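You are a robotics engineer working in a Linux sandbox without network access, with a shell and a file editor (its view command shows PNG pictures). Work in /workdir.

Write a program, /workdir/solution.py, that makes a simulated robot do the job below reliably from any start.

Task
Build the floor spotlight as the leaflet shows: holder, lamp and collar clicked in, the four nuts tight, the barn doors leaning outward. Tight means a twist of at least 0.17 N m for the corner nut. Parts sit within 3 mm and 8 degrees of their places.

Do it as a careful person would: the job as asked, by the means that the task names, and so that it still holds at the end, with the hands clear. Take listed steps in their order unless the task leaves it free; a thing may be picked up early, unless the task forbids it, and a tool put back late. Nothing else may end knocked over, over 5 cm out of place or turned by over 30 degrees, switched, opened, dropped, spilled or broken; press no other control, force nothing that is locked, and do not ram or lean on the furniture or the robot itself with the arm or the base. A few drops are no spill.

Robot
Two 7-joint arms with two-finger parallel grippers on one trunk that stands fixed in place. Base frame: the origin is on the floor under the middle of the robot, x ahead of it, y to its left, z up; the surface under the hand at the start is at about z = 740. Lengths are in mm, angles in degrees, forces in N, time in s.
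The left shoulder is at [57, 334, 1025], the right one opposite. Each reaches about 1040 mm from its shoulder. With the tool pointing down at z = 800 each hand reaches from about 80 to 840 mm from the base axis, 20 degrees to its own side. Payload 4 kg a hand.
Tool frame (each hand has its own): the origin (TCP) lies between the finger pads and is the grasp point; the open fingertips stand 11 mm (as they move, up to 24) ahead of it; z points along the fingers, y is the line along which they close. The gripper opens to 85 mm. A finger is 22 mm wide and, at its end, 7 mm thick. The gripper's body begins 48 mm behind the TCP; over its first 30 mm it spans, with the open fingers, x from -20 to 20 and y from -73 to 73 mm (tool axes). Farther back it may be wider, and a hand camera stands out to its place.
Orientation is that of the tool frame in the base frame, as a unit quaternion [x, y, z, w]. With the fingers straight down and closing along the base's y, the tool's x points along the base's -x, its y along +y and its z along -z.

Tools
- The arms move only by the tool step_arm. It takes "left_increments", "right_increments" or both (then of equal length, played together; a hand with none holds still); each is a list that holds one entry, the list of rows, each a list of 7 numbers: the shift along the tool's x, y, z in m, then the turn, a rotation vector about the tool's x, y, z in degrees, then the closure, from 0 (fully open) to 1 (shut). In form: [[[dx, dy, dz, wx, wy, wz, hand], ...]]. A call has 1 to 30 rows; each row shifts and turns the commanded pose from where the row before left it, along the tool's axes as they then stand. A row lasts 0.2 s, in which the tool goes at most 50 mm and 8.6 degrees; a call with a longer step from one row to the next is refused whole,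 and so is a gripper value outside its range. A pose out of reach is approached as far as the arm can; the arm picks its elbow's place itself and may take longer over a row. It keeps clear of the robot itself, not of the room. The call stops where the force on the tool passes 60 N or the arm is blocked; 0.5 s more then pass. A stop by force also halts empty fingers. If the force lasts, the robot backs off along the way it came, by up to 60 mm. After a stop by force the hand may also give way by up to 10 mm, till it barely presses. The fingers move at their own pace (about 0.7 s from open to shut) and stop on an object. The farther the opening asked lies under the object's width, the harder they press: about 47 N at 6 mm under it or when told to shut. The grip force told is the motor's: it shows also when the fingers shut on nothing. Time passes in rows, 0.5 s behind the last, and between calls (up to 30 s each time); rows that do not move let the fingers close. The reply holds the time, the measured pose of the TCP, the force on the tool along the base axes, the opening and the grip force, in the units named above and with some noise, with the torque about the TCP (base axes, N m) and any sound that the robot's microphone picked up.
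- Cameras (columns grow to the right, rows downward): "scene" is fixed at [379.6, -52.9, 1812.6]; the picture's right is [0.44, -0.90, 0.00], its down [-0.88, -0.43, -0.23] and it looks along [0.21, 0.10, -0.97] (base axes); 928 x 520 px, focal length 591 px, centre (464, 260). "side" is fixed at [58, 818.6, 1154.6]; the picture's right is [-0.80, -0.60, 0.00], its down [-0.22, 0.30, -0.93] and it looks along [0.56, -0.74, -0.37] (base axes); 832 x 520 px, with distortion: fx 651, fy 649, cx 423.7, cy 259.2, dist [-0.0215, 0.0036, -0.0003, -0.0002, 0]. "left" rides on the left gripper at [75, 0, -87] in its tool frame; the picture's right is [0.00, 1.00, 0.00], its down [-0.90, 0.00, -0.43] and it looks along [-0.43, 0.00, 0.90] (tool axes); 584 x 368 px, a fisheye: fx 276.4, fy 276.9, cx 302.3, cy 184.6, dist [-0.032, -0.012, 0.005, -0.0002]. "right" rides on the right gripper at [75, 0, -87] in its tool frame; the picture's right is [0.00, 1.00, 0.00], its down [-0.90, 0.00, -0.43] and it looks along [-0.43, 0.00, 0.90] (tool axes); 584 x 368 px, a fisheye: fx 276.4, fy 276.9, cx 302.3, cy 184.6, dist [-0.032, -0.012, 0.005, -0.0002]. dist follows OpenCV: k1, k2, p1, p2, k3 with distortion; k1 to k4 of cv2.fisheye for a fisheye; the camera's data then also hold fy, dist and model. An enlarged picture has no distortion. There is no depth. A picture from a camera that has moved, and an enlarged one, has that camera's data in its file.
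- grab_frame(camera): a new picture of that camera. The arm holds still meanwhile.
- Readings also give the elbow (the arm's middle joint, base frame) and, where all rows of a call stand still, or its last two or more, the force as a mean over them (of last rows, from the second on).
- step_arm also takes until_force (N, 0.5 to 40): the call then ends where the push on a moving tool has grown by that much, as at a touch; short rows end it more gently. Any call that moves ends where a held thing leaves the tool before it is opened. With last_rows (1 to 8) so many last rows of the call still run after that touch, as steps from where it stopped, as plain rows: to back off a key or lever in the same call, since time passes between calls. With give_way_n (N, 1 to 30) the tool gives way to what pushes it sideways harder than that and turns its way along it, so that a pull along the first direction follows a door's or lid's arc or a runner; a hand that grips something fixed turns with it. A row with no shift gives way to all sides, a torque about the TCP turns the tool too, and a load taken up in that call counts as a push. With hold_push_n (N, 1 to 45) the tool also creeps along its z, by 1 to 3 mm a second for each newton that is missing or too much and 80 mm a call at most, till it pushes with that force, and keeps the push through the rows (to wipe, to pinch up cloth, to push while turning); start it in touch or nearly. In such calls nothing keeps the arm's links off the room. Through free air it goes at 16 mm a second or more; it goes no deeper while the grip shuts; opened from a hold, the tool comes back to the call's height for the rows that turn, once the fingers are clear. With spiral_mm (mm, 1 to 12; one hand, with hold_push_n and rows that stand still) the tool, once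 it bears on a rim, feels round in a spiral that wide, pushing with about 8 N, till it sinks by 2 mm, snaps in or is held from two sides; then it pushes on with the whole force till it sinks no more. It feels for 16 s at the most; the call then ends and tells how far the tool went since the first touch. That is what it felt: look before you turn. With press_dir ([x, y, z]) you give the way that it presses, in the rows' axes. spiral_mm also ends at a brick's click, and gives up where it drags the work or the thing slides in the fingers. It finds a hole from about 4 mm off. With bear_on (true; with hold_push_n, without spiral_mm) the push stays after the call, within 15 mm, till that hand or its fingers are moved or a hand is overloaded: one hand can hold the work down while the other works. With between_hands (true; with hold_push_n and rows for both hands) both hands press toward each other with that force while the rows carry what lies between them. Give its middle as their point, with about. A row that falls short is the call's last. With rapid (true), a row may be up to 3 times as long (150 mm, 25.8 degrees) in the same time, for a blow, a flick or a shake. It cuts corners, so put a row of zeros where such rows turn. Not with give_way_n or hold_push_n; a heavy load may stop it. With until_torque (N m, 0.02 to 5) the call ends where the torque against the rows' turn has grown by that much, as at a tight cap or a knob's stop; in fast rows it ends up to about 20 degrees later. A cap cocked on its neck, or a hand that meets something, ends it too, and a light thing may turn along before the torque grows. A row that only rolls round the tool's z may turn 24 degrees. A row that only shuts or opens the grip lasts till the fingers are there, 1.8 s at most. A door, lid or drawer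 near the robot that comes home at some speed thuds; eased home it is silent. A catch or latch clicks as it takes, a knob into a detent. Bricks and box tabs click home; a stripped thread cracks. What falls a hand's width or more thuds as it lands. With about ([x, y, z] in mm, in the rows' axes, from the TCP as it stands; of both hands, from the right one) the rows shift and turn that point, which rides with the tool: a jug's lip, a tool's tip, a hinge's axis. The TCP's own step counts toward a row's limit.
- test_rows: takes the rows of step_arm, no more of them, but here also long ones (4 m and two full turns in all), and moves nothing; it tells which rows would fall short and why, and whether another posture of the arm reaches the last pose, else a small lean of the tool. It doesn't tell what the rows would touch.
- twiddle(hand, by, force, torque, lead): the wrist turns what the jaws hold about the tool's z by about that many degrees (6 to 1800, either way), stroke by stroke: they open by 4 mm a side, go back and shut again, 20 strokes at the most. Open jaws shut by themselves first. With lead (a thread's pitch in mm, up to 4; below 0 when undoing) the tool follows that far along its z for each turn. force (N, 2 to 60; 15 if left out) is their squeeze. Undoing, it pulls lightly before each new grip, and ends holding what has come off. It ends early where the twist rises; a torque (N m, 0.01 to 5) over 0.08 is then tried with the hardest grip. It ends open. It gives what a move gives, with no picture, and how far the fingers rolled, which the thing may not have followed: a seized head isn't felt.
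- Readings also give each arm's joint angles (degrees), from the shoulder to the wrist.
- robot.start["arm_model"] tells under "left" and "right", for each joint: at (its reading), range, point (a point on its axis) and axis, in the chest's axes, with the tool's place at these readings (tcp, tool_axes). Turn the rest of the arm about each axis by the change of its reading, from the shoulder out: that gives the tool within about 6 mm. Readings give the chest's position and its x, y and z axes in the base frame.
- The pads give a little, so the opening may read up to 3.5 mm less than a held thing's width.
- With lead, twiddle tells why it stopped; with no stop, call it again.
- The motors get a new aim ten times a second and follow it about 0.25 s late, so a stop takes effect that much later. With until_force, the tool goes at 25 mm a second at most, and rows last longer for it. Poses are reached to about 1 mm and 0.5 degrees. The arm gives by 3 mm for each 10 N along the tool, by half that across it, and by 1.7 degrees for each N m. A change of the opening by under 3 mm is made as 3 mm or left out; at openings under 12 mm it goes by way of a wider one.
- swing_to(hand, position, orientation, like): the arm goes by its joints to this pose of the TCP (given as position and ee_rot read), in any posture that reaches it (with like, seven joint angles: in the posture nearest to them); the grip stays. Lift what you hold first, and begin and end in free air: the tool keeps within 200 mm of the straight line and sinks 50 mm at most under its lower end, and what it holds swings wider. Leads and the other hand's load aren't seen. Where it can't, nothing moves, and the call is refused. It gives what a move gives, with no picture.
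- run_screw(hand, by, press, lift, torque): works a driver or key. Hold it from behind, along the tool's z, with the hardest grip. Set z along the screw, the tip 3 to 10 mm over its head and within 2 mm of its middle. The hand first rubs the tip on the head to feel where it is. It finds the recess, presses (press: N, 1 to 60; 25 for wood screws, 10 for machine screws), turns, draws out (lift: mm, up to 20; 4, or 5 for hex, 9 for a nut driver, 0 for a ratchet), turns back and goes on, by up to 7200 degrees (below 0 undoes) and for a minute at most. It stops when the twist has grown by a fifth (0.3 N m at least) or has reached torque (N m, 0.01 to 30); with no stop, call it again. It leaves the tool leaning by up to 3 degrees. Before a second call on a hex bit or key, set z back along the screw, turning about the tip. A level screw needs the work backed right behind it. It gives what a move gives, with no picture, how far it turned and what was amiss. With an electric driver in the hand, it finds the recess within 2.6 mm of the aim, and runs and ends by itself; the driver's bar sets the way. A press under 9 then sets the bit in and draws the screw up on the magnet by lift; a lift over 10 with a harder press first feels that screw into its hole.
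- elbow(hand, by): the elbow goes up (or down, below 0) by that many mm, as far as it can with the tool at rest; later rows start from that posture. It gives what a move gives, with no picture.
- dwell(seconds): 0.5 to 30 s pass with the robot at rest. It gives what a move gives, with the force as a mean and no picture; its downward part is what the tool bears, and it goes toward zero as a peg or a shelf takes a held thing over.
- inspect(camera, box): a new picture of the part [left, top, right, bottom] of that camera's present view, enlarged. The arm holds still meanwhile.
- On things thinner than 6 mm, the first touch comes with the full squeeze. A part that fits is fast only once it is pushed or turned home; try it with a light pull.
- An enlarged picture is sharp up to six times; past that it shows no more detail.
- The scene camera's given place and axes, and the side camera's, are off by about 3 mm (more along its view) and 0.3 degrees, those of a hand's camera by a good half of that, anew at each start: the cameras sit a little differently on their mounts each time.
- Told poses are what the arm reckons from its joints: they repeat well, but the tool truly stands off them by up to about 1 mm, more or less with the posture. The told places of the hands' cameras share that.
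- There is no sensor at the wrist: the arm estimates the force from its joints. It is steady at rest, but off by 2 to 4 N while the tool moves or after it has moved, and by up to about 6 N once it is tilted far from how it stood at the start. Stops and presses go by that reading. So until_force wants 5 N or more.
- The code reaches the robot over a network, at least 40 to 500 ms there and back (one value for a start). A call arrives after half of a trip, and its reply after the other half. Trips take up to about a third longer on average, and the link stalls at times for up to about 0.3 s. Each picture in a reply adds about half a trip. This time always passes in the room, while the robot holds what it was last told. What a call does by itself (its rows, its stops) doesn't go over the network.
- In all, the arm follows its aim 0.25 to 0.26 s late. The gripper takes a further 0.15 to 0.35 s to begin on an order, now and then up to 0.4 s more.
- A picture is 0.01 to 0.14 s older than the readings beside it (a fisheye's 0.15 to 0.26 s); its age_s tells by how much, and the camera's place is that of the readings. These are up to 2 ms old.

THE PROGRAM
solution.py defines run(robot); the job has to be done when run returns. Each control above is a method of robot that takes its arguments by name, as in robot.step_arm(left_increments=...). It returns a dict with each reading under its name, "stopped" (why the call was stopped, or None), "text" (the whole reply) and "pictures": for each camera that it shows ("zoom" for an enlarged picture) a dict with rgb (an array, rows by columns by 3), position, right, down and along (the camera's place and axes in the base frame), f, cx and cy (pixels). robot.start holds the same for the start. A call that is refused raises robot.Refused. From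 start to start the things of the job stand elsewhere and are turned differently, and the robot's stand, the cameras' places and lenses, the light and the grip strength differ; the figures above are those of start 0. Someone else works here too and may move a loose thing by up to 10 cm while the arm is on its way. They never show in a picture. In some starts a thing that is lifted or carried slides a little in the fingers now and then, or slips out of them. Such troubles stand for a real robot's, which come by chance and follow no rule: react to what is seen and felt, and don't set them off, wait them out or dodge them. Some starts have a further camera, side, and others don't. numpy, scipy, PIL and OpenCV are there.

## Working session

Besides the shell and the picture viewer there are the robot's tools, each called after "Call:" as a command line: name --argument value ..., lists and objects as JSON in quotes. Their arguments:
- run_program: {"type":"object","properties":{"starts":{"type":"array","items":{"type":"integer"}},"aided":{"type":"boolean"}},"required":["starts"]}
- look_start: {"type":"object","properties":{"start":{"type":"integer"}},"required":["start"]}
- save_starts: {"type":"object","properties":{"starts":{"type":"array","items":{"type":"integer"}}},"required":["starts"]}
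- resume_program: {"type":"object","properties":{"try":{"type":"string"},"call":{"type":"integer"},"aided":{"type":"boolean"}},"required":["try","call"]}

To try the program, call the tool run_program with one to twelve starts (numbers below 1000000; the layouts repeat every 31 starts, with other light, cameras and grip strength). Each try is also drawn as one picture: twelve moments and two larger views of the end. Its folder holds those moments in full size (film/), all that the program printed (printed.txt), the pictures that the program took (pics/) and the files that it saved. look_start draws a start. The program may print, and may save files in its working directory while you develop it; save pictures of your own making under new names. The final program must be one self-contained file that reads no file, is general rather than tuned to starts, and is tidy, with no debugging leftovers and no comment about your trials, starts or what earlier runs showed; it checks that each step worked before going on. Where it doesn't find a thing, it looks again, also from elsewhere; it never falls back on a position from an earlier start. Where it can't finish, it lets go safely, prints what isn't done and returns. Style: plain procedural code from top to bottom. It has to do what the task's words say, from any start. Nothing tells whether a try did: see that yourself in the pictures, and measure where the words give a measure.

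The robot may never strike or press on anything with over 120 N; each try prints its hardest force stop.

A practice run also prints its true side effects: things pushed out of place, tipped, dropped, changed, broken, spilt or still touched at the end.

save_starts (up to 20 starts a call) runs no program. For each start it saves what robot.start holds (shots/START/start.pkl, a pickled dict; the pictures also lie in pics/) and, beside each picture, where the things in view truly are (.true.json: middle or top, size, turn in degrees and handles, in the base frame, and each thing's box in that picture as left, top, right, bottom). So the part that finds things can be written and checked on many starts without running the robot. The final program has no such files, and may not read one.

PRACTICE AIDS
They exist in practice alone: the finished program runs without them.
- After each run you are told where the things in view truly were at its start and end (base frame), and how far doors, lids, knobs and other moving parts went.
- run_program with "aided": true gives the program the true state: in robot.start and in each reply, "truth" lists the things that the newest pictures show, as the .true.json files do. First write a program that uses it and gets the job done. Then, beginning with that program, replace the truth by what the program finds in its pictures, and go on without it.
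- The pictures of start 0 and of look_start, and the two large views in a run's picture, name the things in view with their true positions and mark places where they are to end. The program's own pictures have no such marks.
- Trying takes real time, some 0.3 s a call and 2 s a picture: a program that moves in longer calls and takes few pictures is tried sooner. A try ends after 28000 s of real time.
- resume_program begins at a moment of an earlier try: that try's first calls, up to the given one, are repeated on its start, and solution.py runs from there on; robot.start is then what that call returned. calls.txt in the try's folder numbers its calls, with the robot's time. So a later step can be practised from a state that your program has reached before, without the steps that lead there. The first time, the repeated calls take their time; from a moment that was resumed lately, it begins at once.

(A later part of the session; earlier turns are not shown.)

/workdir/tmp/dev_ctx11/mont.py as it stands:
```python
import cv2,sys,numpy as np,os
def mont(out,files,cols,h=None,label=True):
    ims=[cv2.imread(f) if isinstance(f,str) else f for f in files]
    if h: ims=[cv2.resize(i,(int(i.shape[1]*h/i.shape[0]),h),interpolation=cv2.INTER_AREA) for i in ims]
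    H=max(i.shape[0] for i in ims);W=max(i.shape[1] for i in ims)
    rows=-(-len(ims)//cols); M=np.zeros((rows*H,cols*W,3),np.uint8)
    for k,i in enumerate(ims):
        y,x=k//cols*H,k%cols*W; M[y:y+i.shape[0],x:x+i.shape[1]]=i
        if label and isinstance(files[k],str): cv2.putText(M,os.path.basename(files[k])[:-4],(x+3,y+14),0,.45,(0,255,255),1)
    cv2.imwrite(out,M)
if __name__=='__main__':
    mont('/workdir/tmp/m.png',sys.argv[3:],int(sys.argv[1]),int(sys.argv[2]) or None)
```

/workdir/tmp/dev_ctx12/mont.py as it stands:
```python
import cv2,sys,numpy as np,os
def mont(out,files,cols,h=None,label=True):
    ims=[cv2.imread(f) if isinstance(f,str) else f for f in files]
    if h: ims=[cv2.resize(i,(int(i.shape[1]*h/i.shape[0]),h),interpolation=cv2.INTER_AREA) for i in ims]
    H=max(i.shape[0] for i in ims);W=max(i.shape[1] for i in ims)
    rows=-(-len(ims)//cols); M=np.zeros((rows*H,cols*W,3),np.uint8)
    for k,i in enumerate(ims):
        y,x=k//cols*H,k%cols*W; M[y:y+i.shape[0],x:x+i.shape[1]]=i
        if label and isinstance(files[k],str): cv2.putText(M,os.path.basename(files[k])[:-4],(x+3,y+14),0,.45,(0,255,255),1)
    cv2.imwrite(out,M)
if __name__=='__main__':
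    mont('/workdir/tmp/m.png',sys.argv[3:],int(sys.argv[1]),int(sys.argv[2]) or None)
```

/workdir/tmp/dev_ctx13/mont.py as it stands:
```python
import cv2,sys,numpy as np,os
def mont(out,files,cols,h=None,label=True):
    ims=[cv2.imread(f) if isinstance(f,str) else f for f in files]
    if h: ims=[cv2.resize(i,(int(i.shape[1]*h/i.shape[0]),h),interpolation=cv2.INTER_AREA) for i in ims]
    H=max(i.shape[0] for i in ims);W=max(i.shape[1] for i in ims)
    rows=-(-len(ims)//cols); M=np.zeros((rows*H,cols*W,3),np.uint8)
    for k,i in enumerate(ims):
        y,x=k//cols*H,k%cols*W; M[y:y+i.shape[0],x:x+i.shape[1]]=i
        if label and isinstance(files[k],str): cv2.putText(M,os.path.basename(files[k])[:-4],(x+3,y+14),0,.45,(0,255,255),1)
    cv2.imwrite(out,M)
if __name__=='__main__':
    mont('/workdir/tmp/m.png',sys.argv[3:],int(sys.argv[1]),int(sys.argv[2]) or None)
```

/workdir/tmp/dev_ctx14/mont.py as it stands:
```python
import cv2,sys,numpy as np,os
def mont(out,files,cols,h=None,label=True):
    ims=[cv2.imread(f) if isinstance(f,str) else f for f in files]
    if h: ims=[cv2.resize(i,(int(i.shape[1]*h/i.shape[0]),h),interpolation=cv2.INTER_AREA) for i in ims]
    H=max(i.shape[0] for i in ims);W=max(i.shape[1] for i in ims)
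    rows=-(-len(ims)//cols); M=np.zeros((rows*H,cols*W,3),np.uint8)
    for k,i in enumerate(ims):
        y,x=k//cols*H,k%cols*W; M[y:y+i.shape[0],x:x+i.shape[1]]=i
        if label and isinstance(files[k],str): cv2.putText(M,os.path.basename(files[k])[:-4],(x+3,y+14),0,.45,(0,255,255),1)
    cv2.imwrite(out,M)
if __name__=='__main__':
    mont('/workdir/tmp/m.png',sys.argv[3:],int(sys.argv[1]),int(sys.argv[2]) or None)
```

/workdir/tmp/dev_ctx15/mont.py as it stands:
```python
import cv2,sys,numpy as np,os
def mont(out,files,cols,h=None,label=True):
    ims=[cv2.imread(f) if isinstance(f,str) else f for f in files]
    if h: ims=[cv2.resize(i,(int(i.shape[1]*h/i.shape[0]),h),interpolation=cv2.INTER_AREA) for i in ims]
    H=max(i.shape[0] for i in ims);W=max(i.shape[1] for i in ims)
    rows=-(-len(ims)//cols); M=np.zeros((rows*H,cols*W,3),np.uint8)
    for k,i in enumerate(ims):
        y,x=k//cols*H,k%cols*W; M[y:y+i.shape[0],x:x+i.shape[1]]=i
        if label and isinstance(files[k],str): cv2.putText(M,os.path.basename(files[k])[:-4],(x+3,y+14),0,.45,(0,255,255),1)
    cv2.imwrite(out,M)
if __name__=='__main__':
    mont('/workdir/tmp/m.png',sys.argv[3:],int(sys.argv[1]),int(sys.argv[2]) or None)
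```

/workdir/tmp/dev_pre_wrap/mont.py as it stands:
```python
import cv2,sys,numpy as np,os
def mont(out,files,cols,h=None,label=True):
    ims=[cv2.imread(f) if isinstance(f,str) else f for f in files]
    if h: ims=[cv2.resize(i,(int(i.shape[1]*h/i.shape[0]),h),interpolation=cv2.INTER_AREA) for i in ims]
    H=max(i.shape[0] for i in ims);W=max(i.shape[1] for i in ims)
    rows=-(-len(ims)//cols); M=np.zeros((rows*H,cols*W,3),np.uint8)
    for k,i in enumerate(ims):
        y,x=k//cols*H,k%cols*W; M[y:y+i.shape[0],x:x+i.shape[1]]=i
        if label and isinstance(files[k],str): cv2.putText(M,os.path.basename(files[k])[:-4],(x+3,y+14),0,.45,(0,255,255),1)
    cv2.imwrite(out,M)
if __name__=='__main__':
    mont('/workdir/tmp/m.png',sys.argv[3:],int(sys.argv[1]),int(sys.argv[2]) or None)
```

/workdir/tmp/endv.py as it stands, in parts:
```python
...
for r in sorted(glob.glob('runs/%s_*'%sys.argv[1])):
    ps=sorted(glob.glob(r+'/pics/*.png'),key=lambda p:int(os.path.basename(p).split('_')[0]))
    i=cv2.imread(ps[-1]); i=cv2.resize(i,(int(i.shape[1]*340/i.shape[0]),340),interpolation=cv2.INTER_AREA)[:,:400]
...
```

View /workdir/tmp/m.png

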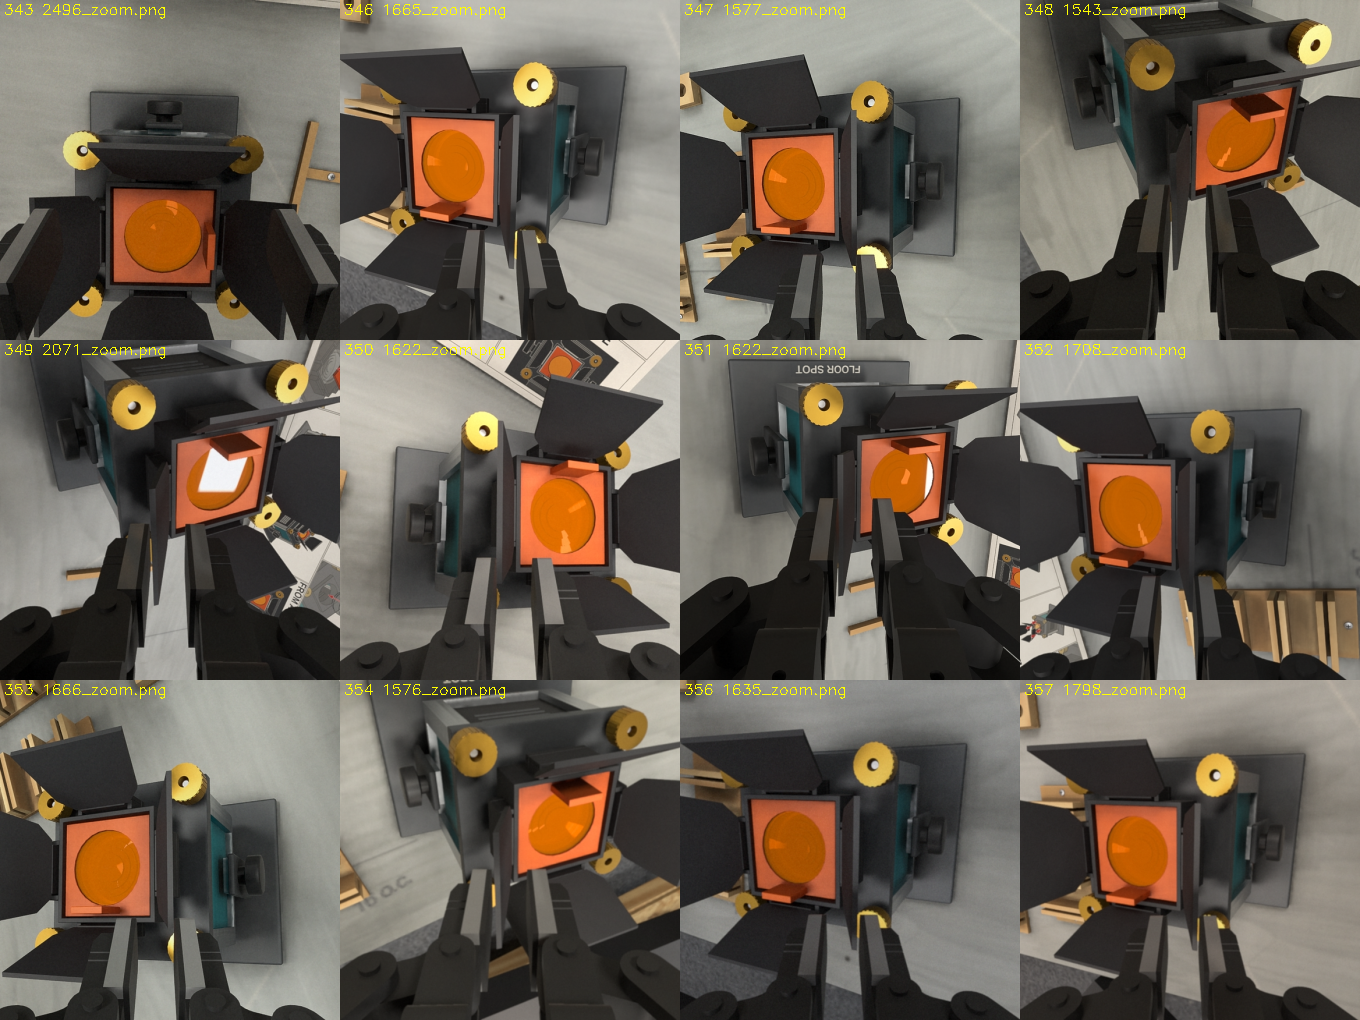

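```bash
cd /workdir && python3 - <<'E'
import re
L=[l.split() for l in open('runs/050_start351/calls.txt')]
t=0;out=[]
for l in L:
    d=float(l[1])-t;t=float(l[1]);out.append((int(l[0]),t,d,l[3]))
# runs of equal-length step_arm (presses)
i=0
while i<len(out):
    j=i
    while j<len(out) and out[j][3]=='step_arm' and 2.0<=out[j][2]<=2.45: j+=1
    if j-i>=4: print(out[i][0],round(out[i][1]),j-i,' '.join('%s%.1f'%(o[3][0],o[2]) for o in out[max(j-2,0):j+7]))
    i=max(j,i+1)
E
sed -n 1,240p dev/p7_move.py
```

```text
78 130 6 s2.1 s2.1 s1.6 s1.1 s1.5 s2.4 t0.4 s5.1 d1.6
276 454 6 s2.1 s2.1 s1.8 s1.5 s2.5 t0.4 s3.9 d1.5 i0.5
1155 2156 6 s2.1 s2.2 s2.7 s1.9 s1.5 s1.8 t0.4 s4.9 d1.4


# ---------------------------------------------------------------- moving through free air

CRAMPED = 100


class Trouble(Exception):
    """An action did not go as planned."""


def held_by(hand):
    return state["hold"] if state["hold"] and state["hold"]["hand"] == hand else None


def arm_points(hand):
    """Points on a hand and its forearm."""
    forearm = np.linspace(carry(tool(hand), -WRIST_TO_TCP * Z), reading(hand, "elbow"), 8)
    return np.vstack([carry(tool(hand), hand_points(hand_boxes(0, 85), 4)),
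                      *(forearm + 55 * way for way in (X, Y, Z, -X, -Y, -Z))])


def raised(hand, pose, height):
    """The pose lifted to the height, and drawn toward the shoulder as far as the reach demands."""
    inward = unit((state["shoulder"][hand] - pose[:3, 3]) * (1, 1, 0))
    poses = np.array([shift(*(inward * pull + Z * max(0, height - pose[2, 3]))) @ pose for pull in range(0, 200, 15)])
    reached = np.isfinite(strain(hand, poses))
    return poses[reached.argmax()] if reached.any() else None


def aloft(hand, pose):
    """The pose lifted well above all that stands on the table, or as high as the arm can."""
    return next((high for height in (1100, 1050, 1000) if (high := raised(hand, pose, height)) is not None), pose)


def gaps_at(hand, poses, points):
    """The room that the hand, its load and its forearm have at each of the poses."""
    width, hold = float(reading(hand, "grip_width")), held_by(hand)
    boxes = hand_boxes(width, width)
    if hold:
        load = carry(inv(hold["grip"]["frame"]), SHAPES[hold["thing"]["kind"]]["points"])
        load = np.vstack([load, load * (1, -1, 1)])
        boxes = np.vstack([boxes, np.float32([(load.min(0), load.max(0))])])
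    corners, tall = hand_points(boxes, 2), points[points[:, 2] > TABLE + 60]
    for pose in poses:
        yield min(room(pose, boxes, points), carry(pose, corners)[:, 2].min() - TABLE - 25, arm_room(hand, pose, tall))


def hazard(hand, path, points):
    """By how much the hand and its load lack room along the path. They may have less near its ends."""
    path = path[:1] + through(path, 24)
    gaps = np.array(list(gaps_at(hand, path, points)))
    gone = np.cumsum([0] + [46 * rows_between(a, shift(z=0.7 * (a - b)[2, 3]) @ b) for a, b in zip(path, path[1:])])
    wanted = np.minimum(20, np.minimum(gaps[0] - 1 + gone / 5, gaps[-1] - 1 + (gone[-1] - gone) / 5))
    return float((np.clip(wanted - gaps, 0, None) ** 2).sum())


def low_way(hand, start, goal, points):
    """The way, if any, that keeps a load close above the table and the things on it, so that it has not far to fall."""
    poses, heights = [start] + arc(hand, start, goal), []
    for pose in poses:
        column = np.array([placed(pose, (*pose[:2, 3], height)) for height in np.arange(TABLE + 70, 1100, 6)])
        column = column[np.isfinite(strain(hand, column))]
        clear = (high[2, 3] for high, gap in zip(column, gaps_at(hand, column, points)) if gap > 21)
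        heights.append(next(clear, np.inf))
    if max(heights) == np.inf:
        return None
    heights = ndimage.maximum_filter1d(ndimage.grey_closing(heights, 3), 3)
    poses = [placed(pose, (*pose[:2, 3], height)) for pose, height in zip(poses, heights)]
    return through([start, *poses, goal], 36)


def ways_between(hand, start, goal, points):
    """Ever higher ways from the start to the goal, and then ways that bend toward the arm's own side."""
    if rows_between(start, goal) < 4:
        yield straight(start, goal, 25)
    far, low = norm((goal - start)[:2, 3]) > 50, min(start[2, 3], goal[2, 3]) < TABLE + 215
    if held_by(hand) and far and low and (path := low_way(hand, start, goal, points)):
        yield path
    for height in range(int(min(start[2, 3], goal[2, 3])), 1150, 30):
        for back in (0, 80):
            first, last = (raised(hand, pose @ shift(z=-back), height) for pose in (start, goal))
            if first is not None and last is not None:
                yield straight(start, first, 30) + [first] + arc(hand, first, last) + [last] + straight(last, goal, 30)
    path = arc(hand, start, goal)
    yield path
    inward = unit((state["shoulder"][hand] - path[len(path) // 2][:3, 3]) * (1, 1, 0))
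    bulge = np.minimum(1.6 * np.sin(np.linspace(0, np.pi, len(path) + 1)[1:]), 1)
    for aside in (length * way for length in (70, 140) for way in (inward, SIDE[hand] * Y, -X)):
        bent = [shift(*aside * part) @ pose for pose, part in zip(path, bulge)]
        if np.isfinite(strain(hand, np.array(bent))).all():
            yield through([start] + bent, 46)


def way_to(hand, goal):
    """The lowest way to the goal that is clear of the things and of the other arm, or the nearest to that,
    and the room that it lacks."""
    start, without = state["aim"][hand], [state["hold"]["thing"]] if held_by(hand) else []
    points = np.float32(np.vstack([obstacles(start[:3, 3], without),
                                   obstacles(goal[:3, 3], without), arm_points(other_than(hand))]))
    least, best = np.inf, None
    for path in ways_between(hand, start, goal, points):
        lack = hazard(hand, [start] + path, points)
        if lack < least - 4:
            least, best = lack, path
        if least < 4:
            break
    return best, least


def go_to(hand, goal):
    """Follows the way to the goal, if the arm can do so from the posture that it has. Tells whether it can.
    Where room is lacking, the hand goes slowly and stops at a touch."""
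    path, lack = way_to(hand, goal)
    if not can_follow(hand, path):
        return False
    if reason := follow(hand, path, **({"until_force": 15} if lack > CRAMPED else {}))["stopped"]:
        state["astray"] = "left the tool" not in reason
        raise Trouble("the arm was stopped on its way" if state["astray"] else "the part has slipped out")
    return True


def travel(hand, goal):
    """Takes the hand to the goal. Where the arm needs another posture for that, it takes it high above the table."""
    if held_by(hand):
        state["hold"]["came from"] = tool(hand)[:3, 3]
    if not go_to(hand, goal):
        first, last = (aloft(hand, pose) for pose in (state["aim"][hand], goal))
        if not go_to(hand, first):
            line(hand, first, 30)
        for joints in np.linspace(joints_for(hand, first), joints_for(hand, last), 2 + state["troubles"] % 3)[1:]:
            swing_to(hand, pose_for(hand, joints))
        go_to(hand, goal)
    if rows_between(tool(hand), goal, 15) > 1:
        raise Trouble("the arm does not get there")
    raise_elbow(hand)
    if rows_between(tool(hand), goal, 2) > 1:
        line(hand, goal)
    carry_along()


def carry_along():
    if state["hold"]:
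        state["hold"]["thing"]["pose"] = tool(state["hold"]["hand"]) @ inv(state["hold"]["grip"]["frame"])


def parking(hand):
    """A pose out of the scene camera's view and out of the other arm's way."""
    return shift(197, 706 * SIDE[hand], 960) @ turn_z(180 + 70 * SIDE[hand]) @ DOWN


def parked(hand):
    return rows_between(tool(hand), parking(hand)) <= 1


def park(hand):
    """Parks the arm, its joints bent as the plans take them. An empty arm that is in its way goes first."""
    pose, other = parking(hand), other_than(hand)
    if not parked(hand):
        if not parked(other) and not held_by(other) and way_to(hand, pose)[1] > way_to(other, parking(other))[1] + 4:
            park(other)
        travel(hand, pose)
        if reading(hand, "joint angles")[[1, 5]].min() < 0:
            swing_to(hand, pose)
        call("elbow", hand=hand, by=200)
        state["aim"][hand] = tool(hand)


def viewpoint(hand, pose, back=100):
    """A pose from which the hand sees what it is to grip at the given one."""
    for distance in range(back, 20, -15):
        view = raised(hand, pose @ shift(z=-distance), TABLE + 95)
        if view is not None:
            return view
    return pose @ shift(z=-30)


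def vantage(point, distance):
    """The cost of seeing the point from above, the best hand for that, and three poses for it, not in one line."""
    points, best = obstacles(point), (np.inf, None, None)
    for hand in HANDS:
        outward = shift(*point) @ turn_z(heading(point - state["shoulder"][hand]))
        for lean in range(-10, 61, 10):
            for third, extra in ((min(lean + 24, 65), max(0, lean - 41) / 10), (lean - 22, 0.5), (lean + 10, 2)):
                for spin, nearness in ((180, 1), (135, 1), (225, 1), (180, 0.7), (180, 1.4)):
                    stance = turn_z(spin) @ DOWN @ shift(z=-distance / nearness)
                    poses = np.array([outward @ turn_y(-pitch) @ turn_x(roll) @ stance
                                      for pitch, roll in ((lean, -14), (third, 0), (lean, 14))])
                    cost = strain(hand, poses).max() + extra
                    cost += abs(lean - 10) / 20 + abs(spin - 180) / 200 + 5 * abs(nearness - 1)
                    if cost < best[0] and all(room(pose, hand_boxes(0, 85), points) > 20
                                              and arm_room(hand, pose, points) > 10
                                              and over_table(pose, {"width": 85}) > 15 for pose in poses):
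                        best = cost, hand, poses
    return best


def witness_poses(hand, thing, drop):
    """Yields two poses from which the free hand sees the part in the other hand from different sides, leaving that room
    to go down by drop. Each has a clear way to it from where the hand is by then."""
    centre, blockers, arm = centre_of(thing), blockers_of(thing), arm_points(other_than(hand))
    points = np.float32(np.vstack([obstacles(centre, [thing]), arm, arm - Z * drop / 2, arm - Z * drop]))
    marks = carry(thing["pose"], SHAPES[thing["kind"]]["skin"][:24])
    poses = np.array([shift(*centre) @ turn_z(yaw) @ turn_y(-lean) @ turn_z(spin) @ DOWN @ shift(z=-distance)
                      for yaw in range(0, 360, 15) for lean in (50, 65, 80)
                      for spin in (180, 135, 225) for distance in (170, 240)])
    views, boxes = [], hand_boxes(0, 85) * np.float32((1.15, 1.15, 1))
    for pose, cost in zip(poses, strain(hand, poses)):
        if cost < 1 and room(pose, boxes, points) > 24 and arm_room(hand, pose, points) > 40:
            eye = (pose @ state["lenses"][hand]["mount"])[:3, 3]
            unseen = np.any([hidden(carry(inv(other), eye), carry(inv(other), marks), shape)
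                             for shape, other in blockers], 0).mean()
            edgewise = max(0, 0.45 - facing(thing, eye))
            cost += 4 * unseen + 8 * edgewise + norm(eye - centre) / 250 + SIDE[hand] * pose[1, 2] / 2
            views.append((cost, unit(eye - centre), pose))
    if not views:
        return
    costs, rays, poses = map(np.array, zip(*views))
    joints = joints_for(hand, poses)
    parallax = norm(np.cross(rays[:, None], rays))
    pairs = costs[:, None] + costs + 1 / (parallax + 0.02) + norm(joints[:, None] - joints) / 120
    ranks = pairs.min(1) - costs / 1000
    for _ in range(2):
        for at in np.argsort(ranks)[:12]:
            if way_to(hand, poses[at])[1] < CRAMPED:
                yield poses[at]
                ranks = pairs[at]
                break


def press(hand, poses, force, **options):
    """Plays the poses while the hand presses straight down with that force."""
    return follow(hand, poses, hold_push_n=float(force), press_dir=(-tool(hand)[2, :3]).tolist(), **options)


def relieve(hand):
    """Raises the hand till it no longer presses down."""
    for _ in range(4):
        if reading(hand, "ft_force")[2] > 4:
            line(hand, shift(z=0.6 * reading(hand, "ft_force")[2]) @ state["aim"][hand])
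```

```bash
cd /workdir && cat > tmp/pv.py <<'E'
import glob,sys,os,cv2,numpy as np,json
sys.path.insert(0,'dev')
from mont import mont
r,a,b,st,cols,h=sys.argv[1],*map(int,sys.argv[2:7])
ps=sorted(glob.glob('runs/'+r+'/pics/*.png'),key=lambda p:int(os.path.basename(p).split('_')[0]))
ps=[p for p in ps if a<=int(os.path.basename(p).split('_')[0])<=b][::st]
ims=[]
for p in ps:
    i=cv2.imread(p); s=h/max(i.shape[:2]); i=cv2.resize(i,None,fx=s,fy=s,interpolation=cv2.INTER_AREA)
    cv2.putText(i,os.path.basename(p)[:-9],(3,14),0,.5,(0,255,255),1); ims.append(i)
print(len(ims)); mont('tmp/m.png',ims,cols)
E
python3 tmp/pv.py 050_start343 95 260 1 9 170
```

```text
36
```

View /workdir/tmp/m.png

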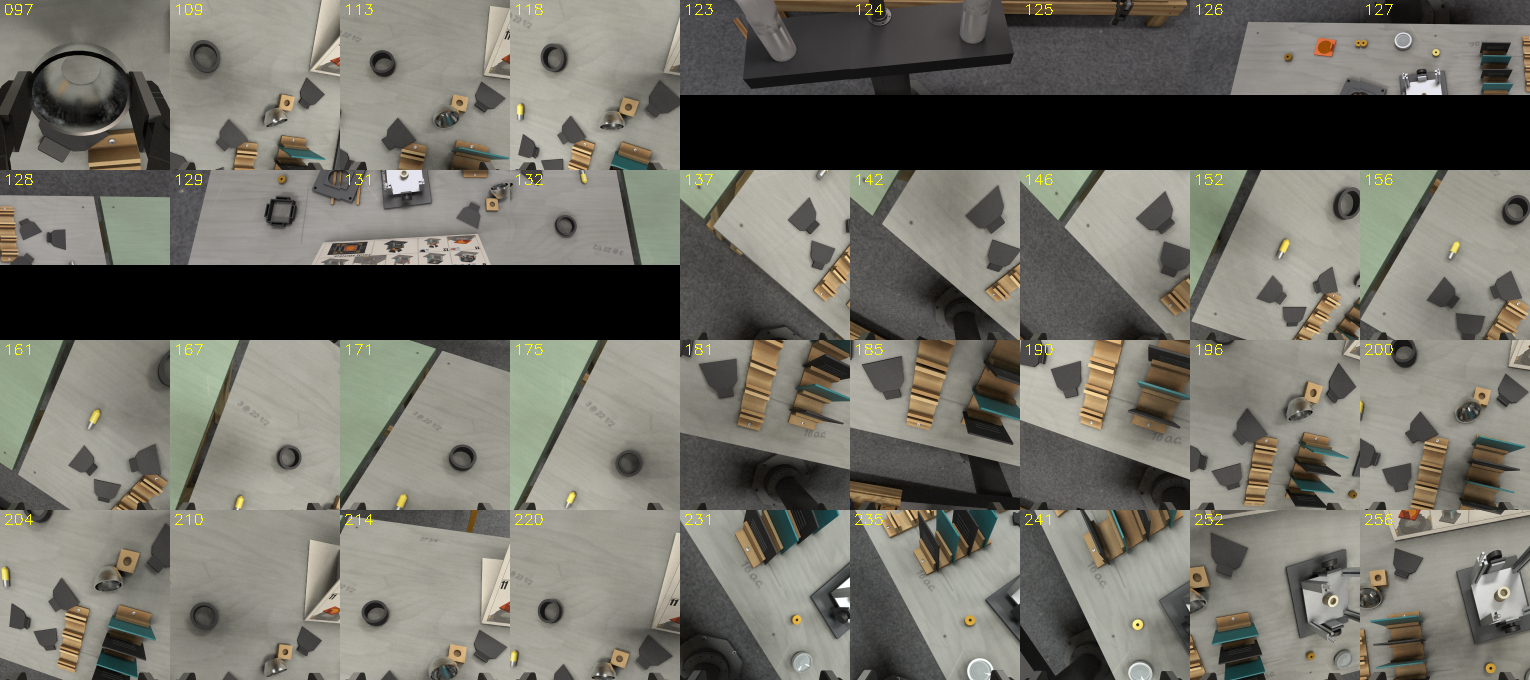

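```bash
cd /workdir && cat dev/p4_find.py; grep -n "lies" dev/p3_parts.py
```

```text
# ---------------------------------------------------------------- searching a picture for a shape

def plan_view(pictures, low, high, grain, level=TABLE):
    """One camera's pictures, joined as if it looked straight down on that part of the table or of a higher level."""
    eye, (width, height) = pictures[0]["pose"][:3, 3], (np.subtract(high, low) / grain).astype(int)
    image = np.zeros((height, width, 3), np.float32)
    onto_level = np.array([[grain, 0, low[0]], [0, -grain, high[1]], [0, 0, level], [0, 0, 1]])
    for picture in pictures:
        lens = np.array([[picture["f"], 0, picture["centre"][0]], [0, picture["f"], picture["centre"][1]], [0, 0, 1]])
        blurred = cv2.GaussianBlur(picture["image"], (0, 0), 0.3 * grain * picture["f"] / (eye[2] - level))
        cv2.warpPerspective(blurred, lens @ inv(picture["pose"])[:3] @ onto_level, (width, height), image,
                            cv2.WARP_INVERSE_MAP | cv2.INTER_LINEAR, cv2.BORDER_TRANSPARENT)
    return {"image": image, "pose": shift(*eye) @ turn_x(180), "f": (eye[2] - level) / grain, "grain": grain,
            "lift": level - TABLE, "centre": np.array([eye[0] - low[0], high[1] - eye[1]]) / grain, "fits": {}}


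def at_height(view, pixel, height):
    ray = view["pose"][:3, :3] @ np.append((pixel - view["centre"]) / view["f"], 1)
    return view["pose"][:3, 3] + ray * (height - view["pose"][2, 3]) / ray[2]


def tints_of(view, close=False):
    """Brightness, red over blue and red over green, as logarithms and measured against the table around.
    A close view may show much wood, which is then not taken for the table. A clipped colour counts as the strongest."""
    image, stride = view["image"] + 4, int(15 / view["grain"])
    small = image[stride // 2::stride, stride // 2::stride].copy()
    other, blue, redness = small.max(2) < 5, small[..., 2], np.log(small[..., 0] / small[..., 2])
    if close:
        other |= redness > np.median(redness[blue >= np.percentile(blue, 80)]) + 0.2
    small = small[tuple(ndimage.distance_transform_edt(other, return_distances=False, return_indices=True))]
    table = cv2.blur(ndimage.percentile_filter(small, 75, size=(23, 23, 1)), (5, 5))
    logs = np.log(image / cv2.resize(table, image.shape[1::-1]))
    red, green, blue = np.moveaxis(np.where(view["image"] > 249, logs.max(2, keepdims=True), logs), 2, 0)
    return (red + green + blue) / 3, red - blue, red - green


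def likeness(tints, colour):
    return np.max([np.prod([np.clip(1 - np.maximum(low - tint, tint - high) / soft, 0, 1)
                            for tint, (low, high), soft in zip(tints, ranges, (0.15, 0.06, 0.05))], 0)
                   for ranges in colour], 0)


def edge_layers(image):
    """How much of an edge there is at each pixel, for each of eight directions."""
    logs = np.log(image + 25)
    dx, dy = cv2.Sobel(logs, -1, 1, 0, scale=1 / 8), cv2.Sobel(logs, -1, 0, 1, scale=1 / 8)
    doubled = np.dstack([(dx * dx - dy * dy).sum(2), 2 * (dx * dy).sum(2)])
    power = norm(doubled)
    return [np.clip(doubled @ np.float32((np.cos(angle), np.sin(angle))) / (power + 1e-9), 0, 1) ** 2
            * power / (power + 0.05 ** 2) for angle in np.arange(8) * np.pi / 4]


def stacked(layers, paint, spread):
    layers = np.array([cv2.blur(cv2.dilate(layer, np.ones((spread, spread))), (3, 3)) for layer in layers])
    return np.vstack([*(layers - 0.6 * layers.mean(0)) * 1.2, paint])


def visible_paint(shape, pose, view):
    return shape["paint"][~hidden(carry(inv(pose), view["pose"][:3, 3]), shape["paint"], shape)]


def scores_at(shape, pose, view, stack, offsets, aspects):
    """How well the view shows the shape at the pose, shifted across the view by each of the offsets (pixels).
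    aspects remembers which points show from which side."""
    seen = inv(view["pose"]) @ pose
    side = tuple(np.round(unit(seen[:3, 3] @ seen[:3, :3]) * 7))
    if side not in aspects:
        chosen, paint = visible_edges(shape, pose, view, most=130), visible_paint(shape, pose, view)
        edges = shape["points"][chosen]
        aspects[side] = len(edges), np.vstack([edges + shape["tangents"][chosen], edges, paint, shape["anchor"]])
    count, points = aspects[side]
    if count < 8 or len(points) < 2 * count + 2:
        return np.zeros(len(offsets))
    local = np.float32(carry(seen, points))
    pixels = local[:, :2] / local[:, 2:] * np.float32(view["f"]) + np.float32(view["centre"])
    along, pixels, scale = pixels[:count] - pixels[count:2 * count], pixels[count:], local[-1, 2] / local[count:, 2]
    size = cv2.contourArea(cv2.convexHull(pixels)) ** 0.25
    pixels[:count, 1] += np.round(np.arctan2(along[:, 0], -along[:, 1]) * 8 / np.pi) % 8 * len(view["image"])
    pixels[count:, 1] += 8 * len(view["image"])
    columns, rows = (offsets[:, (axis, 2)] @ np.array([scale, pixels[:, axis]]) for axis in (0, 1))
    weights = np.float32(np.repeat((0.65 / count, 0.35 / (len(pixels) - count)), (count, len(pixels) - count)))
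    return (cv2.remap(stack, columns, rows, cv2.INTER_NEAREST) @ weights - 0.3) * size


def slack_of(kind):
    return float(np.clip(radius_of(SHAPES[kind]) / 16, 1.5, 5))


def search(kind, lies, view, layers, paint, region):
    """Poses, the likeliest first, at which the view may show the thing with its anchor in the region."""
    shape, stride = SHAPES[kind], round(slack_of(kind) / view["grain"])
    stack, found = stacked(layers, paint, stride | 1), []
    count, labels = cv2.connectedComponents(np.uint8(region[::stride, ::stride]))
    for label in range(1, count):
        spots = np.argwhere(labels == label)[:, ::-1] * stride
        cells = (spots - spots.min(0)) // min(250 / view["grain"], 170 * stride) @ (1, 100)
        for cell in np.unique(cells):
            here, aspects = spots[cells == cell], {}
            middle = here.mean(0)
            offsets = np.float32(np.c_[here - middle, np.ones(len(here))])
            for lie in lies:
                anchor = carry(lie, shape["anchor"])
                pose = shift(*at_height(view, middle, anchor[2]) - anchor) @ lie
                scores = scores_at(shape, pose, view, stack, offsets, aspects)
                found += [(scores[index], here[index], anchor, lie)
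                          for index in np.argsort(-scores)[:1 + 150 // len(lies)]]
    return [shift(*at_height(view, best, anchor[2]) - anchor) @ lie
            for score, best, anchor, lie in sorted(found, key=lambda item: -item[0])[:600] if score > 0]


def resting(kind, frame, lift=0.0):
    return shift(z=TABLE + lift - carry(frame, SHAPES[kind]["points"])[:, 2].min()) @ frame


def laid_flat(kind, pose):
    """The pose, set exactly on the table if the thing is seen to lie flat on it."""
    middle = shift(*middle_of(SHAPES[kind]))
    for lie in KINDS[kind]["lies"]:
        flat = pose @ middle @ turn_onto(lie[2, :3], pose[2, :3]) @ inv(middle)
        if angle_between(lie[2, :3], pose[2, :3]) < 3 and -4 < (flat - resting(kind, flat))[2, 3] < 2:
            return resting(kind, flat)
    return pose


def usual_lies(kind):
    step = np.degrees(1.6 * slack_of(kind) / radius_of(SHAPES[kind]))
    return [resting(kind, turn_z(yaw) @ lie, KINDS[kind]["lift"])
            for lie in KINDS[kind]["lies"] for yaw in np.arange(0, KINDS[kind]["yaws"] + 1e-3, step)]


def any_lies(kind):
    """How the thing may lie after a fall: a panel on one of its edges, other things any way up."""
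    if "panel" in kind:
        return [resting(kind, turn_z(yaw) @ turn_x(slope) @ turn_y(edge), 2)
                for edge in (0, 90) for slope in range(4, 90, 8) for yaw in range(0, 360, 8)]
    slopes = range(15, 181, 15) if KINDS[kind]["round"] else np.degrees(np.arccos(np.linspace(0.99, -0.99, 100)))
    return [resting(kind, turn_z(yaw) @ turn_x(slope) @ turn_z(137.5 * (spin + 0.5)), 3)
            for spin, slope in enumerate(slopes) for yaw in range(0, 360, 12)]


def apart(kind, first, second):
    """The farthest that a point of the thing lies from where any of its like would lie at the other pose."""
    points = SHAPES[kind]["points"][::7] * ((0, 0, 1) if KINDS[kind]["round"] else 1)
    return min(norm(carry(first @ same, points) - carry(second, points)).max() for same in symmetries(kind))


def symmetries(kind):
    return [turn_z(360 * index / KINDS[kind]["fold"]) for index in range(KINDS[kind]["fold"])]


def silhouette(shape, pose, view):
    mask = np.zeros(view["image"].shape[:2], np.uint8)
    for triangle in project(view, carry(pose, shape["triangles"])):
        cv2.fillConvexPoly(mask, np.int32(triangle.round()), 1)
    return cv2.dilate(mask, np.ones((3, 3))) > 0


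def showing(pictures, kind, pose):
    points = carry(pose, SHAPES[kind]["points"][::9])
    return [picture for picture in pictures
            if (np.abs(project(picture, points) / picture["image"].shape[1::-1] - 0.5) < 0.5).all(1).any()]


def solids(near, reach, without=()):
    """Shape and pose of the known things about a point."""
    return [(SHAPES[thing["kind"]], thing["pose"]) for thing in state["things"]
            if not any(thing is other for other in without)
            and norm(centre_of(thing) - near) < reach + radius_of(SHAPES[thing["kind"]])]


def centre_of(thing):
    return carry(thing["pose"], middle_of(SHAPES[thing["kind"]]))


def rating(kind, pose, score, view, paint):
    """The share of the edges found, less for want of the thing's colour. The more edges, the less that matters."""
    spots = project(view, carry(pose, visible_paint(SHAPES[kind], pose, view)))
    if len(spots) < 3:
        return 0.0
    narrow = min(cv2.minAreaRect(np.float32(spots))[1]) * view["grain"]
    breadth = min(1, narrow / 16) if kind == "leaf" else 1
    return score * sample(paint, spots[None]).mean() ** min(0.5, 1 - score) * breadth ** 0.5


def distinct(kind, poses, most):
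    kept = []
    for pose in poses:
        if len(kept) < most and all(apart(kind, pose, other) > min(5 * slack_of(kind), 12) for other in kept):
            kept.append(pose)
    return kept


def blobs(paint, slack, most):
    """The thickest patches of a colour, somewhat widened."""
    patches = cv2.dilate(np.uint8(cv2.blur(paint, (3, 3)) > 0.5), np.ones((int(2 * slack) | 1,) * 2))
    labels = cv2.connectedComponents(patches)[1]
    weights = np.bincount(labels.ravel(), cv2.distanceTransform(np.uint8(paint > 0.5), cv2.DIST_L2, 3).ravel() ** 2)[1:]
    return np.isin(labels, np.argsort(-weights)[:most] + 1)


def extent(along, area):
    """How far points, each standing for that area, reach one way, without what sticks out over a long edge."""
    strips = np.int32((along - along.min()) / 9)
    chords = np.bincount(strips) * area / 9
    beyond = np.maximum.accumulate(chords[::-1])[::-1]
    edge = chords[:-3][(chords[:-3] > 400) & (beyond[3:] < 0.4 * chords[:-3])].max(initial=0)
    return along[beyond[strips] > 0.4 * edge].max()


def table_of(view, tints):
    """The corners of the bare, bright oblong that lies before the robot."""
    (left, top), (right, bottom) = project(view, [(450, 500, TABLE), (850, -200, TABLE)]).astype(int)
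    green = view["image"][..., 1]
    bare = (likeness(tints, BARE) > 0.5) & (green > 0.6 * np.percentile(green[top:bottom, left:right], 70))
    labels = cv2.connectedComponents(cv2.erode(np.uint8(bare), np.ones((3, 3))))[1]
    largest = np.bincount(labels[top:bottom, left:right].ravel(), minlength=2)[1:].argmax() + 1
    table = ndimage.binary_fill_holes(labels == largest)
    rim = table & ~ndimage.binary_erosion(table, np.ones((3, 3))) & ndimage.binary_erosion(green > 0, iterations=12)
    inside, rim = (np.argwhere(mask)[:, ::-1] * (1, -1) * view["grain"] + at_height(view, np.zeros(2), TABLE)[:2]
                   for mask in (table, rim))
    yaw = max(np.arange(0, 180, 0.5), key=lambda yaw: np.bincount(np.int32(rim @ turn_z(yaw)[:2, 0] / 6 + 1000)).max())
    ways = [turn_z(yaw + quarter)[:2, 0] for quarter in (0, 90, 180, 270)]
    sides = [way * extent(inside @ way, view["grain"] ** 2) for way in ways]
    return np.float32(sides + np.roll(sides, 1, 0))


def inland(places):
    """How far each of the places lies within the table's edges."""
    return np.array([cv2.pointPolygonTest(state["table"], (float(place[0]), float(place[1])), True)
                     for place in places])


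def covered(thing, view, tints):
    """The pixels that a known thing accounts for.
    Parts may lie on the bare wooden things and, above the table, on what is built."""
    mask = silhouette(SHAPES[thing["kind"]], thing["pose"], view) & (not (view["lift"] and "seat" in thing))
    if KINDS[thing["kind"]]["colour"] is WOOD:
        mask &= (likeness(tints, WOOD) > 0.3) & (tints[1] < 4.3 * tints[2])
    return mask


def of_kind(kind):
    return [thing for thing in state["things"] if thing["kind"] == kind]


def stocked_rack(pose, view, tints):
    """The rack and the panels in its slots; the two bluest are the plain ones."""
    poses = [pose @ shift(0, slot, 6) for slot in SLOTS]
    top = [(x, y, z) for x in range(-30, 31, 5) for y in (-1, 0, 1) for z in (70, 78)]
    order = np.argsort([sample(tints[2], project(view, carry(panel, top))[None]).mean() for panel in poses])
    kinds = ["plain panel"] * 2 + ["louvred panel"] * 2
    panels = [{"kind": kind, "pose": poses[index]} for kind, index in zip(kinds, order)]
    return [{"kind": "panel rack", "pose": pose}] + panels


def built():
    """Shape and pose of the chassis and of the parts on it."""
    return [(SHAPES[thing["kind"]], thing["pose"]) for thing in state["things"] if "seat" in thing]


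def strange_edges(view):
    """The view's edge layers; above the table, without the edges of what is built."""
    known = np.zeros(view["image"].shape[:2], np.uint8)
    for shape, pose in built() if view["lift"] else ():
        pixels = project(view, carry(pose, shape["points"][visible_edges(shape, pose, view, built(), 5000)]))
        known[tuple(np.int32(pixels.round()).T[::-1])] = 1
    return [layer * (1 - cv2.dilate(known, np.ones((3, 3)))) for layer in edge_layers(view["image"])]


def guesses(kind, wanted, usual, second, view, layers, paint):
    """Rough poses for the things of that kind.
    A second picture, from elsewhere, can tell height and which way up a thing is."""
    shape, lies = SHAPES[kind], usual_lies(kind) if usual else any_lies(kind)
    lifts = np.add(view["lift"], (-24, -8, 8, 24) if view["lift"] and usual else (0,))
    region = blobs(paint, slack_of(kind), 4 * wanted + 6 if usual or view["lift"] else wanted + 1 + len(second))
    poses = search(kind, [shift(z=lift) @ lie for lift in lifts for lie in lies], view, layers, paint, region)
    poses = distinct(kind, poses, (6 + 5 * wanted) * (1 if usual else 3))
    for index, pose in enumerate(poses if view["lift"] else ()):
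        ray = unit(carry(pose, middle_of(shape)) - view["pose"][:3, 3])
        axes = np.c_[ray, np.cross(ray, Z) / 20, Z]
        poses[index] = (likely_poses(shape, pose, second[-1], (), axes, 32, 0) + [pose])[0]
    if second and usual:
        poses += [pose @ shift(z=2 * middle_of(shape)[2]) @ turn_y(180)
                  for pose in poses[:4] if kind not in (*FLAT, "mount")]
        poses += [pose for other, pose in state["haunts"][-6:] if other == kind and showing([view], kind, pose)]
    return poses


def doubt_about(kind, pose, pictures):
    """What speaks against the pose: that the thing would sink into the table, lie beside it, share the edges
    of known things or be mostly hidden by them."""
    shape = SHAPES[kind]
    others = solids(pose[:3, 3], 2 * radius_of(shape))
    edges = cKDTree(np.vstack([np.zeros((1, 3))] + [carry(place, other["points"]) for other, place in others]))
    shared = (edges.query(carry(pose, shape["points"][::3]), distance_upper_bound=2)[0] < 2).mean()
    bare, whole = (sum(len(visible_edges(shape, pose, picture, blockers, 5000)) for picture in pictures)
                   for blockers in (others, ()))
    sunk, outside = (resting(kind, pose) - pose)[2, 3], -inland([carry(pose, middle_of(shape))])[0]
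    faults = sunk, outside, shared, (whole - bare) / (whole + 1)
    return np.maximum(np.subtract(faults, (2.5, 10, 0.15, 0.5)), 0) @ (1 / 15, 1 / 100, 1, 1.5 * KINDS[kind]["loose"])


def candidates(kind, poses, pictures, second, usual):
    """The poses fitted to the pictures, with their scores."""
    shape, slack, fitted = SHAPES[kind], slack_of(kind), []
    play = (5, 5, 5 if KINDS[kind]["lift"] else 0.5, 0.5, 0.5, 5) if usual else (5, 5, 8 if second else 2, 8, 8, 8)
    for pose in poses:
        blockers = solids(pose[:3, 3], radius_of(shape)) if usual or not second else []
        pose, score = fit(shape, pose, showing(pictures, kind, pose), play, blockers, (slack, slack / 2, 0.5))
        if second:
            blockers = solids(pose[:3, 3], radius_of(shape))
            if usual:
                fitted.append(fit(shape, pose, pictures + second, play, blockers, (0.5,)))
            pose = fit(shape, pose, pictures + second, (5, 5, 10, 12, 12, 12), (), (2.5, 1.5, 1))[0]
            pose, score = max((fit(shape, pose @ twin, pictures + second, (2, 2, 2, 4, 4, 4), blockers, (0.7, 0.4))
                               for twin in twins(kind)), key=lambda sight: sight[1])
            score -= 0.03
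        fitted.append((pose, score))
    return [(pose, score - doubt_about(kind, pose, showing(pictures + second, kind, pose)))
            for pose, score in fitted if score > (0.14 if usual else 0.53)
            and all(kind != other or norm(pose[:3, 3] - place) > 25 for other, place in state["refuted"])]


def find_missing(pictures, second, view, tints, free, usual, least):
    """Adds what the free part of the view shows of the things not known:
    as they are apt to lie or have lain, or lying any way."""
    layers = strange_edges(view)
    for thing in state["things"]:
        free = free & ~covered(thing, view, tints)
    for kind, facts in KINDS.items():
        wanted = facts["count"] - len(of_kind("panel rack" if kind == "stocked rack" else kind))
        sought = facts["loose"] or not least or second and not view["lift"] and kind in ("rest", "block", "leaf rack")
        if wanted <= 0 or not sought or kind == "chassis" and not usual:
            continue
        paint, fitted = likeness(tints, facts["colour"]) * free, []
        for plainly in {usual or not facts["loose"], usual or bool(second)}:
            key = kind, plainly, len(state["things"])
            if key not in view["fits"]:
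                poses = guesses(kind, wanted, plainly, second, view, layers, paint)
                view["fits"][key] = candidates(kind, poses, pictures, second, plainly)
            fitted += view["fits"][key]
        for _ in range(wanted if fitted else 0):
            ratings = [rating(kind, pose, score, view, paint) for pose, score in fitted]
            if max(ratings) < (least or facts["least"]):
                break
            pose = laid_flat(kind, fitted[np.argmax(ratings)][0])
            new = stocked_rack(pose, view, tints) if kind == "stocked rack" \
                else [{"kind": kind, "pose": pose, "unsure": bool(least)}]
            state["things"] += new
            for thing in new:
                free = free & ~covered(thing, view, tints)
            paint = paint * free


def within(outline, view, margin=0):
    """The pixels within an outline on the table, widened by the margin, but not those behind the leaflet."""
    pixels = np.int32(project(view, np.c_[outline, np.full(len(outline), TABLE)]))
    mask = cv2.fillConvexPoly(np.zeros(view["image"].shape[:2], np.uint8), pixels, 1)
    mask = cv2.dilate(mask, np.ones((int(2 * margin / view["grain"]) | 1,) * 2)) * (view["image"].max(2) > 0)
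    for leaflet in of_kind("leaflet"):
        shadow = carry(leaflet["pose"], [(-8, -220, 0), (-8, 220, 0), (900, 320, 0), (900, -320, 0)])
        cv2.fillConvexPoly(mask, np.int32(project(view, shadow)), 0)
    return mask > 0


def missing():
    return [kind for kind, facts in KINDS.items() if facts["loose"] and len(of_kind(kind)) < facts["count"]]


def read_table(pictures, view):
    """Seeks what is missing in ever less usual places and poses."""
    tints = tints_of(view)
    if "table" not in state:
        state["table"] = table_of(view, tints)
    for margin, usual, least in ((0, True, None), (0, False, 0.5), (50, True, 0.45)):
        if missing() or not least:
            find_missing(pictures, [], view, tints, within(state["table"], view, margin), usual, least)


def read_close_up(pictures, views):
    """Seeks what is missing in several pictures of one place, taking what is clear before what is doubtful."""
    for usual, least in ((True, 0.62), (False, 0.53), (False, 0.4)):
        for picture, view in zip(pictures, views):
            others = [other for other in pictures if other is not picture]
            find_missing([picture], others, view, tints_of(view, True), within(state["table"], view, 50), usual, least)
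43:    """The origin lies in the bend; the tab points down and the blade leans toward +y."""
91:def kind_of(colour, fold, count=1, lies=(np.eye(4),), yaws=None, lift=0.0, least=0.4, loose=True):
92:    """fold: how many like sides the thing has about its z, 0 for a round thing; lies: how it is apt to lie."""
93:    return {"colour": colour, "fold": fold or 1, "round": not fold, "count": count, "lies": lies, "lift": lift,
98:    "leaflet": kind_of(ORANGE, 1, lies=(turn_z(-75),), yaws=150, least=0.14, loose=False),
113:    "lamp": kind_of(YELLOW, 0, lies=(turn_x(90),), yaws=360, least=0.38),
```

```bash
cd /workdir && cat tmp/st3.py; cat tmp/ck.py; cat runs/050_start343/pics/109_zoom.json; sed -n 1,60p dev/p6_see.py
```

```text
# regression: replay all make_sure studies of runs, compare with what the run found (next checkpoint)
import sys,os,re; runs=sys.argv[1:]
exec(open('/workdir/tmp/ck.py').read())
sys.path.insert(0,'/workdir/tmp'); import sv
tot=0
for run in runs:
    log=open(f'/workdir/runs/{run}/log.txt').read(); cks=sorted(int(f[2:6]) for f in os.listdir('/workdir/runs/'+run) if f.startswith('ck')); lines={int(l.split()[0]):l for l in open(f'/workdir/runs/{run}/calls.txt') if 'inspect' in l}
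    for n in [int(x) for x in re.findall(r'> make_sure #(\d+)',log)][:9]:
        nxt=[c for c in cks if c>n]; cs=[c for c in lines if c>n][:3]
        if not nxt or len(cs)<3 or cs[2]>nxt[0]: continue
        load(run,nxt[0]); after=state['things']; step=load(run,n)
        thing=next(t for t in loose(step['kind']) if t.get('unsure')); forget(thing); point=centre_of(thing); sh=SHAPES[thing['kind']]; half=radius_of(sh)+55 if int(run[:3])>38 else 100
        b=bottom_of(thing); point[2]=b if b>TABLE+5 and norm((point-decks()[0])[:2])<110 else TABLE
        hand='left' if 'left' in lines[cs[0]] else vantage(point+10*Z,max(180,1.8*half))[1]; pictures=[as_picture(sv.pic(run,c),state['correction'][hand]) for c in cs]; views=[]; state['readings'][hand+'_grip_width']=85
        for p in pictures:
            views.append(plan_view([p],point[:2]-half,point[:2]+half,1.0,point[2])); t=p['pose']@inv(state['correction'][hand])@inv(state['lenses'][hand]['mount'])
            views[-1]['image'][silhouette(hand_solid(hand)[0],t,views[-1])]=0
        known=len(state['things']); t0=time.time(); read_close_up(pictures,views); tot+=1
        new,old=state['things'][known:],after[known:]; d=lambda L:[(t['kind'],*centre_of(t).round().astype(int).tolist(),round(angle_between(t['pose'][:3,2],Z))) for t in L]
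        if len(new)!=len(old) or any(min([apart(t['kind'],t['pose'],o['pose']) for o in old if o['kind']==t['kind']],default=99)>3 for t in new): print(run,n,'new',d(new),'old',d(old),'%.0fs'%(time.time()-t0),flush=True)
print(tot)
import glob,sys,pickle,time
for f in sorted(glob.glob('/workdir/dev/p[1-9]_*.py')): exec(open(f).read())
np.set_printoptions(precision=1,suppress=True,linewidth=200)
def load(run,n):
    state.update(pickle.load(open('/workdir/runs/%s/ck%04d.pkl'%(run,n),'rb'))); state.setdefault('grips',{}); state.setdefault('failed',[]); state.setdefault('slid',[]); state.setdefault('changes',[]); state.setdefault('haunts',[])
    import re; m=re.findall(r'^STEP (\d+) .* #%d$'%n,open('/workdir/runs/%s/log.txt'%run).read(),re.M)
    return state['steps'][int(m[-1])] if m else next(s for s in state['steps'] if not s['done'])
{"position": [742.4, 476.5, 1103.8], "right": [0.0454, -0.9708, 0.2356], "down": [-0.9671, 0.0164, 0.2537], "along": [-0.2502, -0.2393, -0.9382], "f": 541.6, "cx": 286.7, "cy": 473.6, "age_s": 0.234}

# ---------------------------------------------------------------- looking from nearby

def look(hand, point, half):
    """An enlarged picture, from the hand's camera, of what lies within half (mm) of the point."""
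    lens = state["lenses"][hand]
    ray = carry(inv(tool(hand) @ lens["mount"]), point)
    reach = min(lens["f"] * half / norm(ray), 150)
    middle = np.array([lens["cx"], lens["cy"]]) + lens["f"] * np.radians(angle_between(ray, Z)) * unit(ray[:2])
    middle = np.clip(middle, reach + 1, np.subtract(lens["rgb"].shape[1::-1], reach + 1))
    call("dwell", seconds=0.5)
    reply = call("inspect", camera=hand, box=np.r_[middle - reach, middle + reach].tolist())
    return as_picture(reply["pictures"]["zoom"], state["correction"][hand])


def in_view(hand, point):
    return angle_between(carry(inv(tool(hand) @ state["lenses"][hand]["mount"]), point), Z) < 25


def pads_at(width):
    tip = tip_of(width)
    side = [(11, tip - 37.5), (11, tip - 4.65), (9.65, tip - 1.35), (6.35, tip)]
    outline = side + [(-x, z) for x, z in side[::-1]]
    pad = prism(outline, width / 2, width / 2 + 1.55) + prism(outline, width / 2 + 1.55, width / 2 + 6.62)
    return shape_of(round_about(moved(turn_x(90), pad), 2), 1)


def calibrate(hand):
    """Learns from the finger pads how the hand's camera sits on its mount."""
    for width, play in ((85, 3), (45, 0.5)):
        width = set_grip(hand, width)
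        picture = look(hand, tool(hand)[:3, 3], 25 + 0.4 * width)
        sights = [fit(pads_at(width), tool(hand) @ shift(x, y), [picture], (play, play, play, 0.1, 0.1, 0.1),
                      widths=(play / 2, 0.7, 0.4, 0.25), prior=tool(hand))
                  for x, y in ((0, 0), (play, 0), (-play, 0), (0, play), (0, -play))]
        pads = max(sights, key=lambda sight: sight[1])[0]
        error = inv(picture["pose"]) @ tool(hand) @ inv(pads) @ picture["pose"]
        state["correction"][hand] = state["correction"][hand] @ error


def hand_solid(hand):
    width = float(reading(hand, "grip_width"))
    faces = [face for corners in hand_boxes(width, width)[:4] for face in box(*corners.T.ravel())]
    return shape_of(round_about(faces, 2), 50), tool(hand)


def blockers_of(thing):
    """What may hide the thing: the hands and the things about it."""
    hands = [hand_solid(hand) for hand in HANDS if norm(tool(hand)[:3, 3] - centre_of(thing)) < 300]
    return hands + solids(centre_of(thing), radius_of(SHAPES[thing["kind"]]) + 40, [thing])


def likely_poses(shape, pose, picture, blockers, axes, reach, swivel):
    """The poses that best suit the picture's edges, shifted along the first two axes and turned about the third."""
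    chosen = visible_edges(shape, pose, picture, blockers, 260)
    if len(chosen) < 10:
        return []
    pivot, step = carry(pose, middle_of(shape)), max(1.2, reach / 14)
    scale = min(1.0, 2 * norm(pivot - picture["pose"][:3, 3]) / picture["f"] / step)
```

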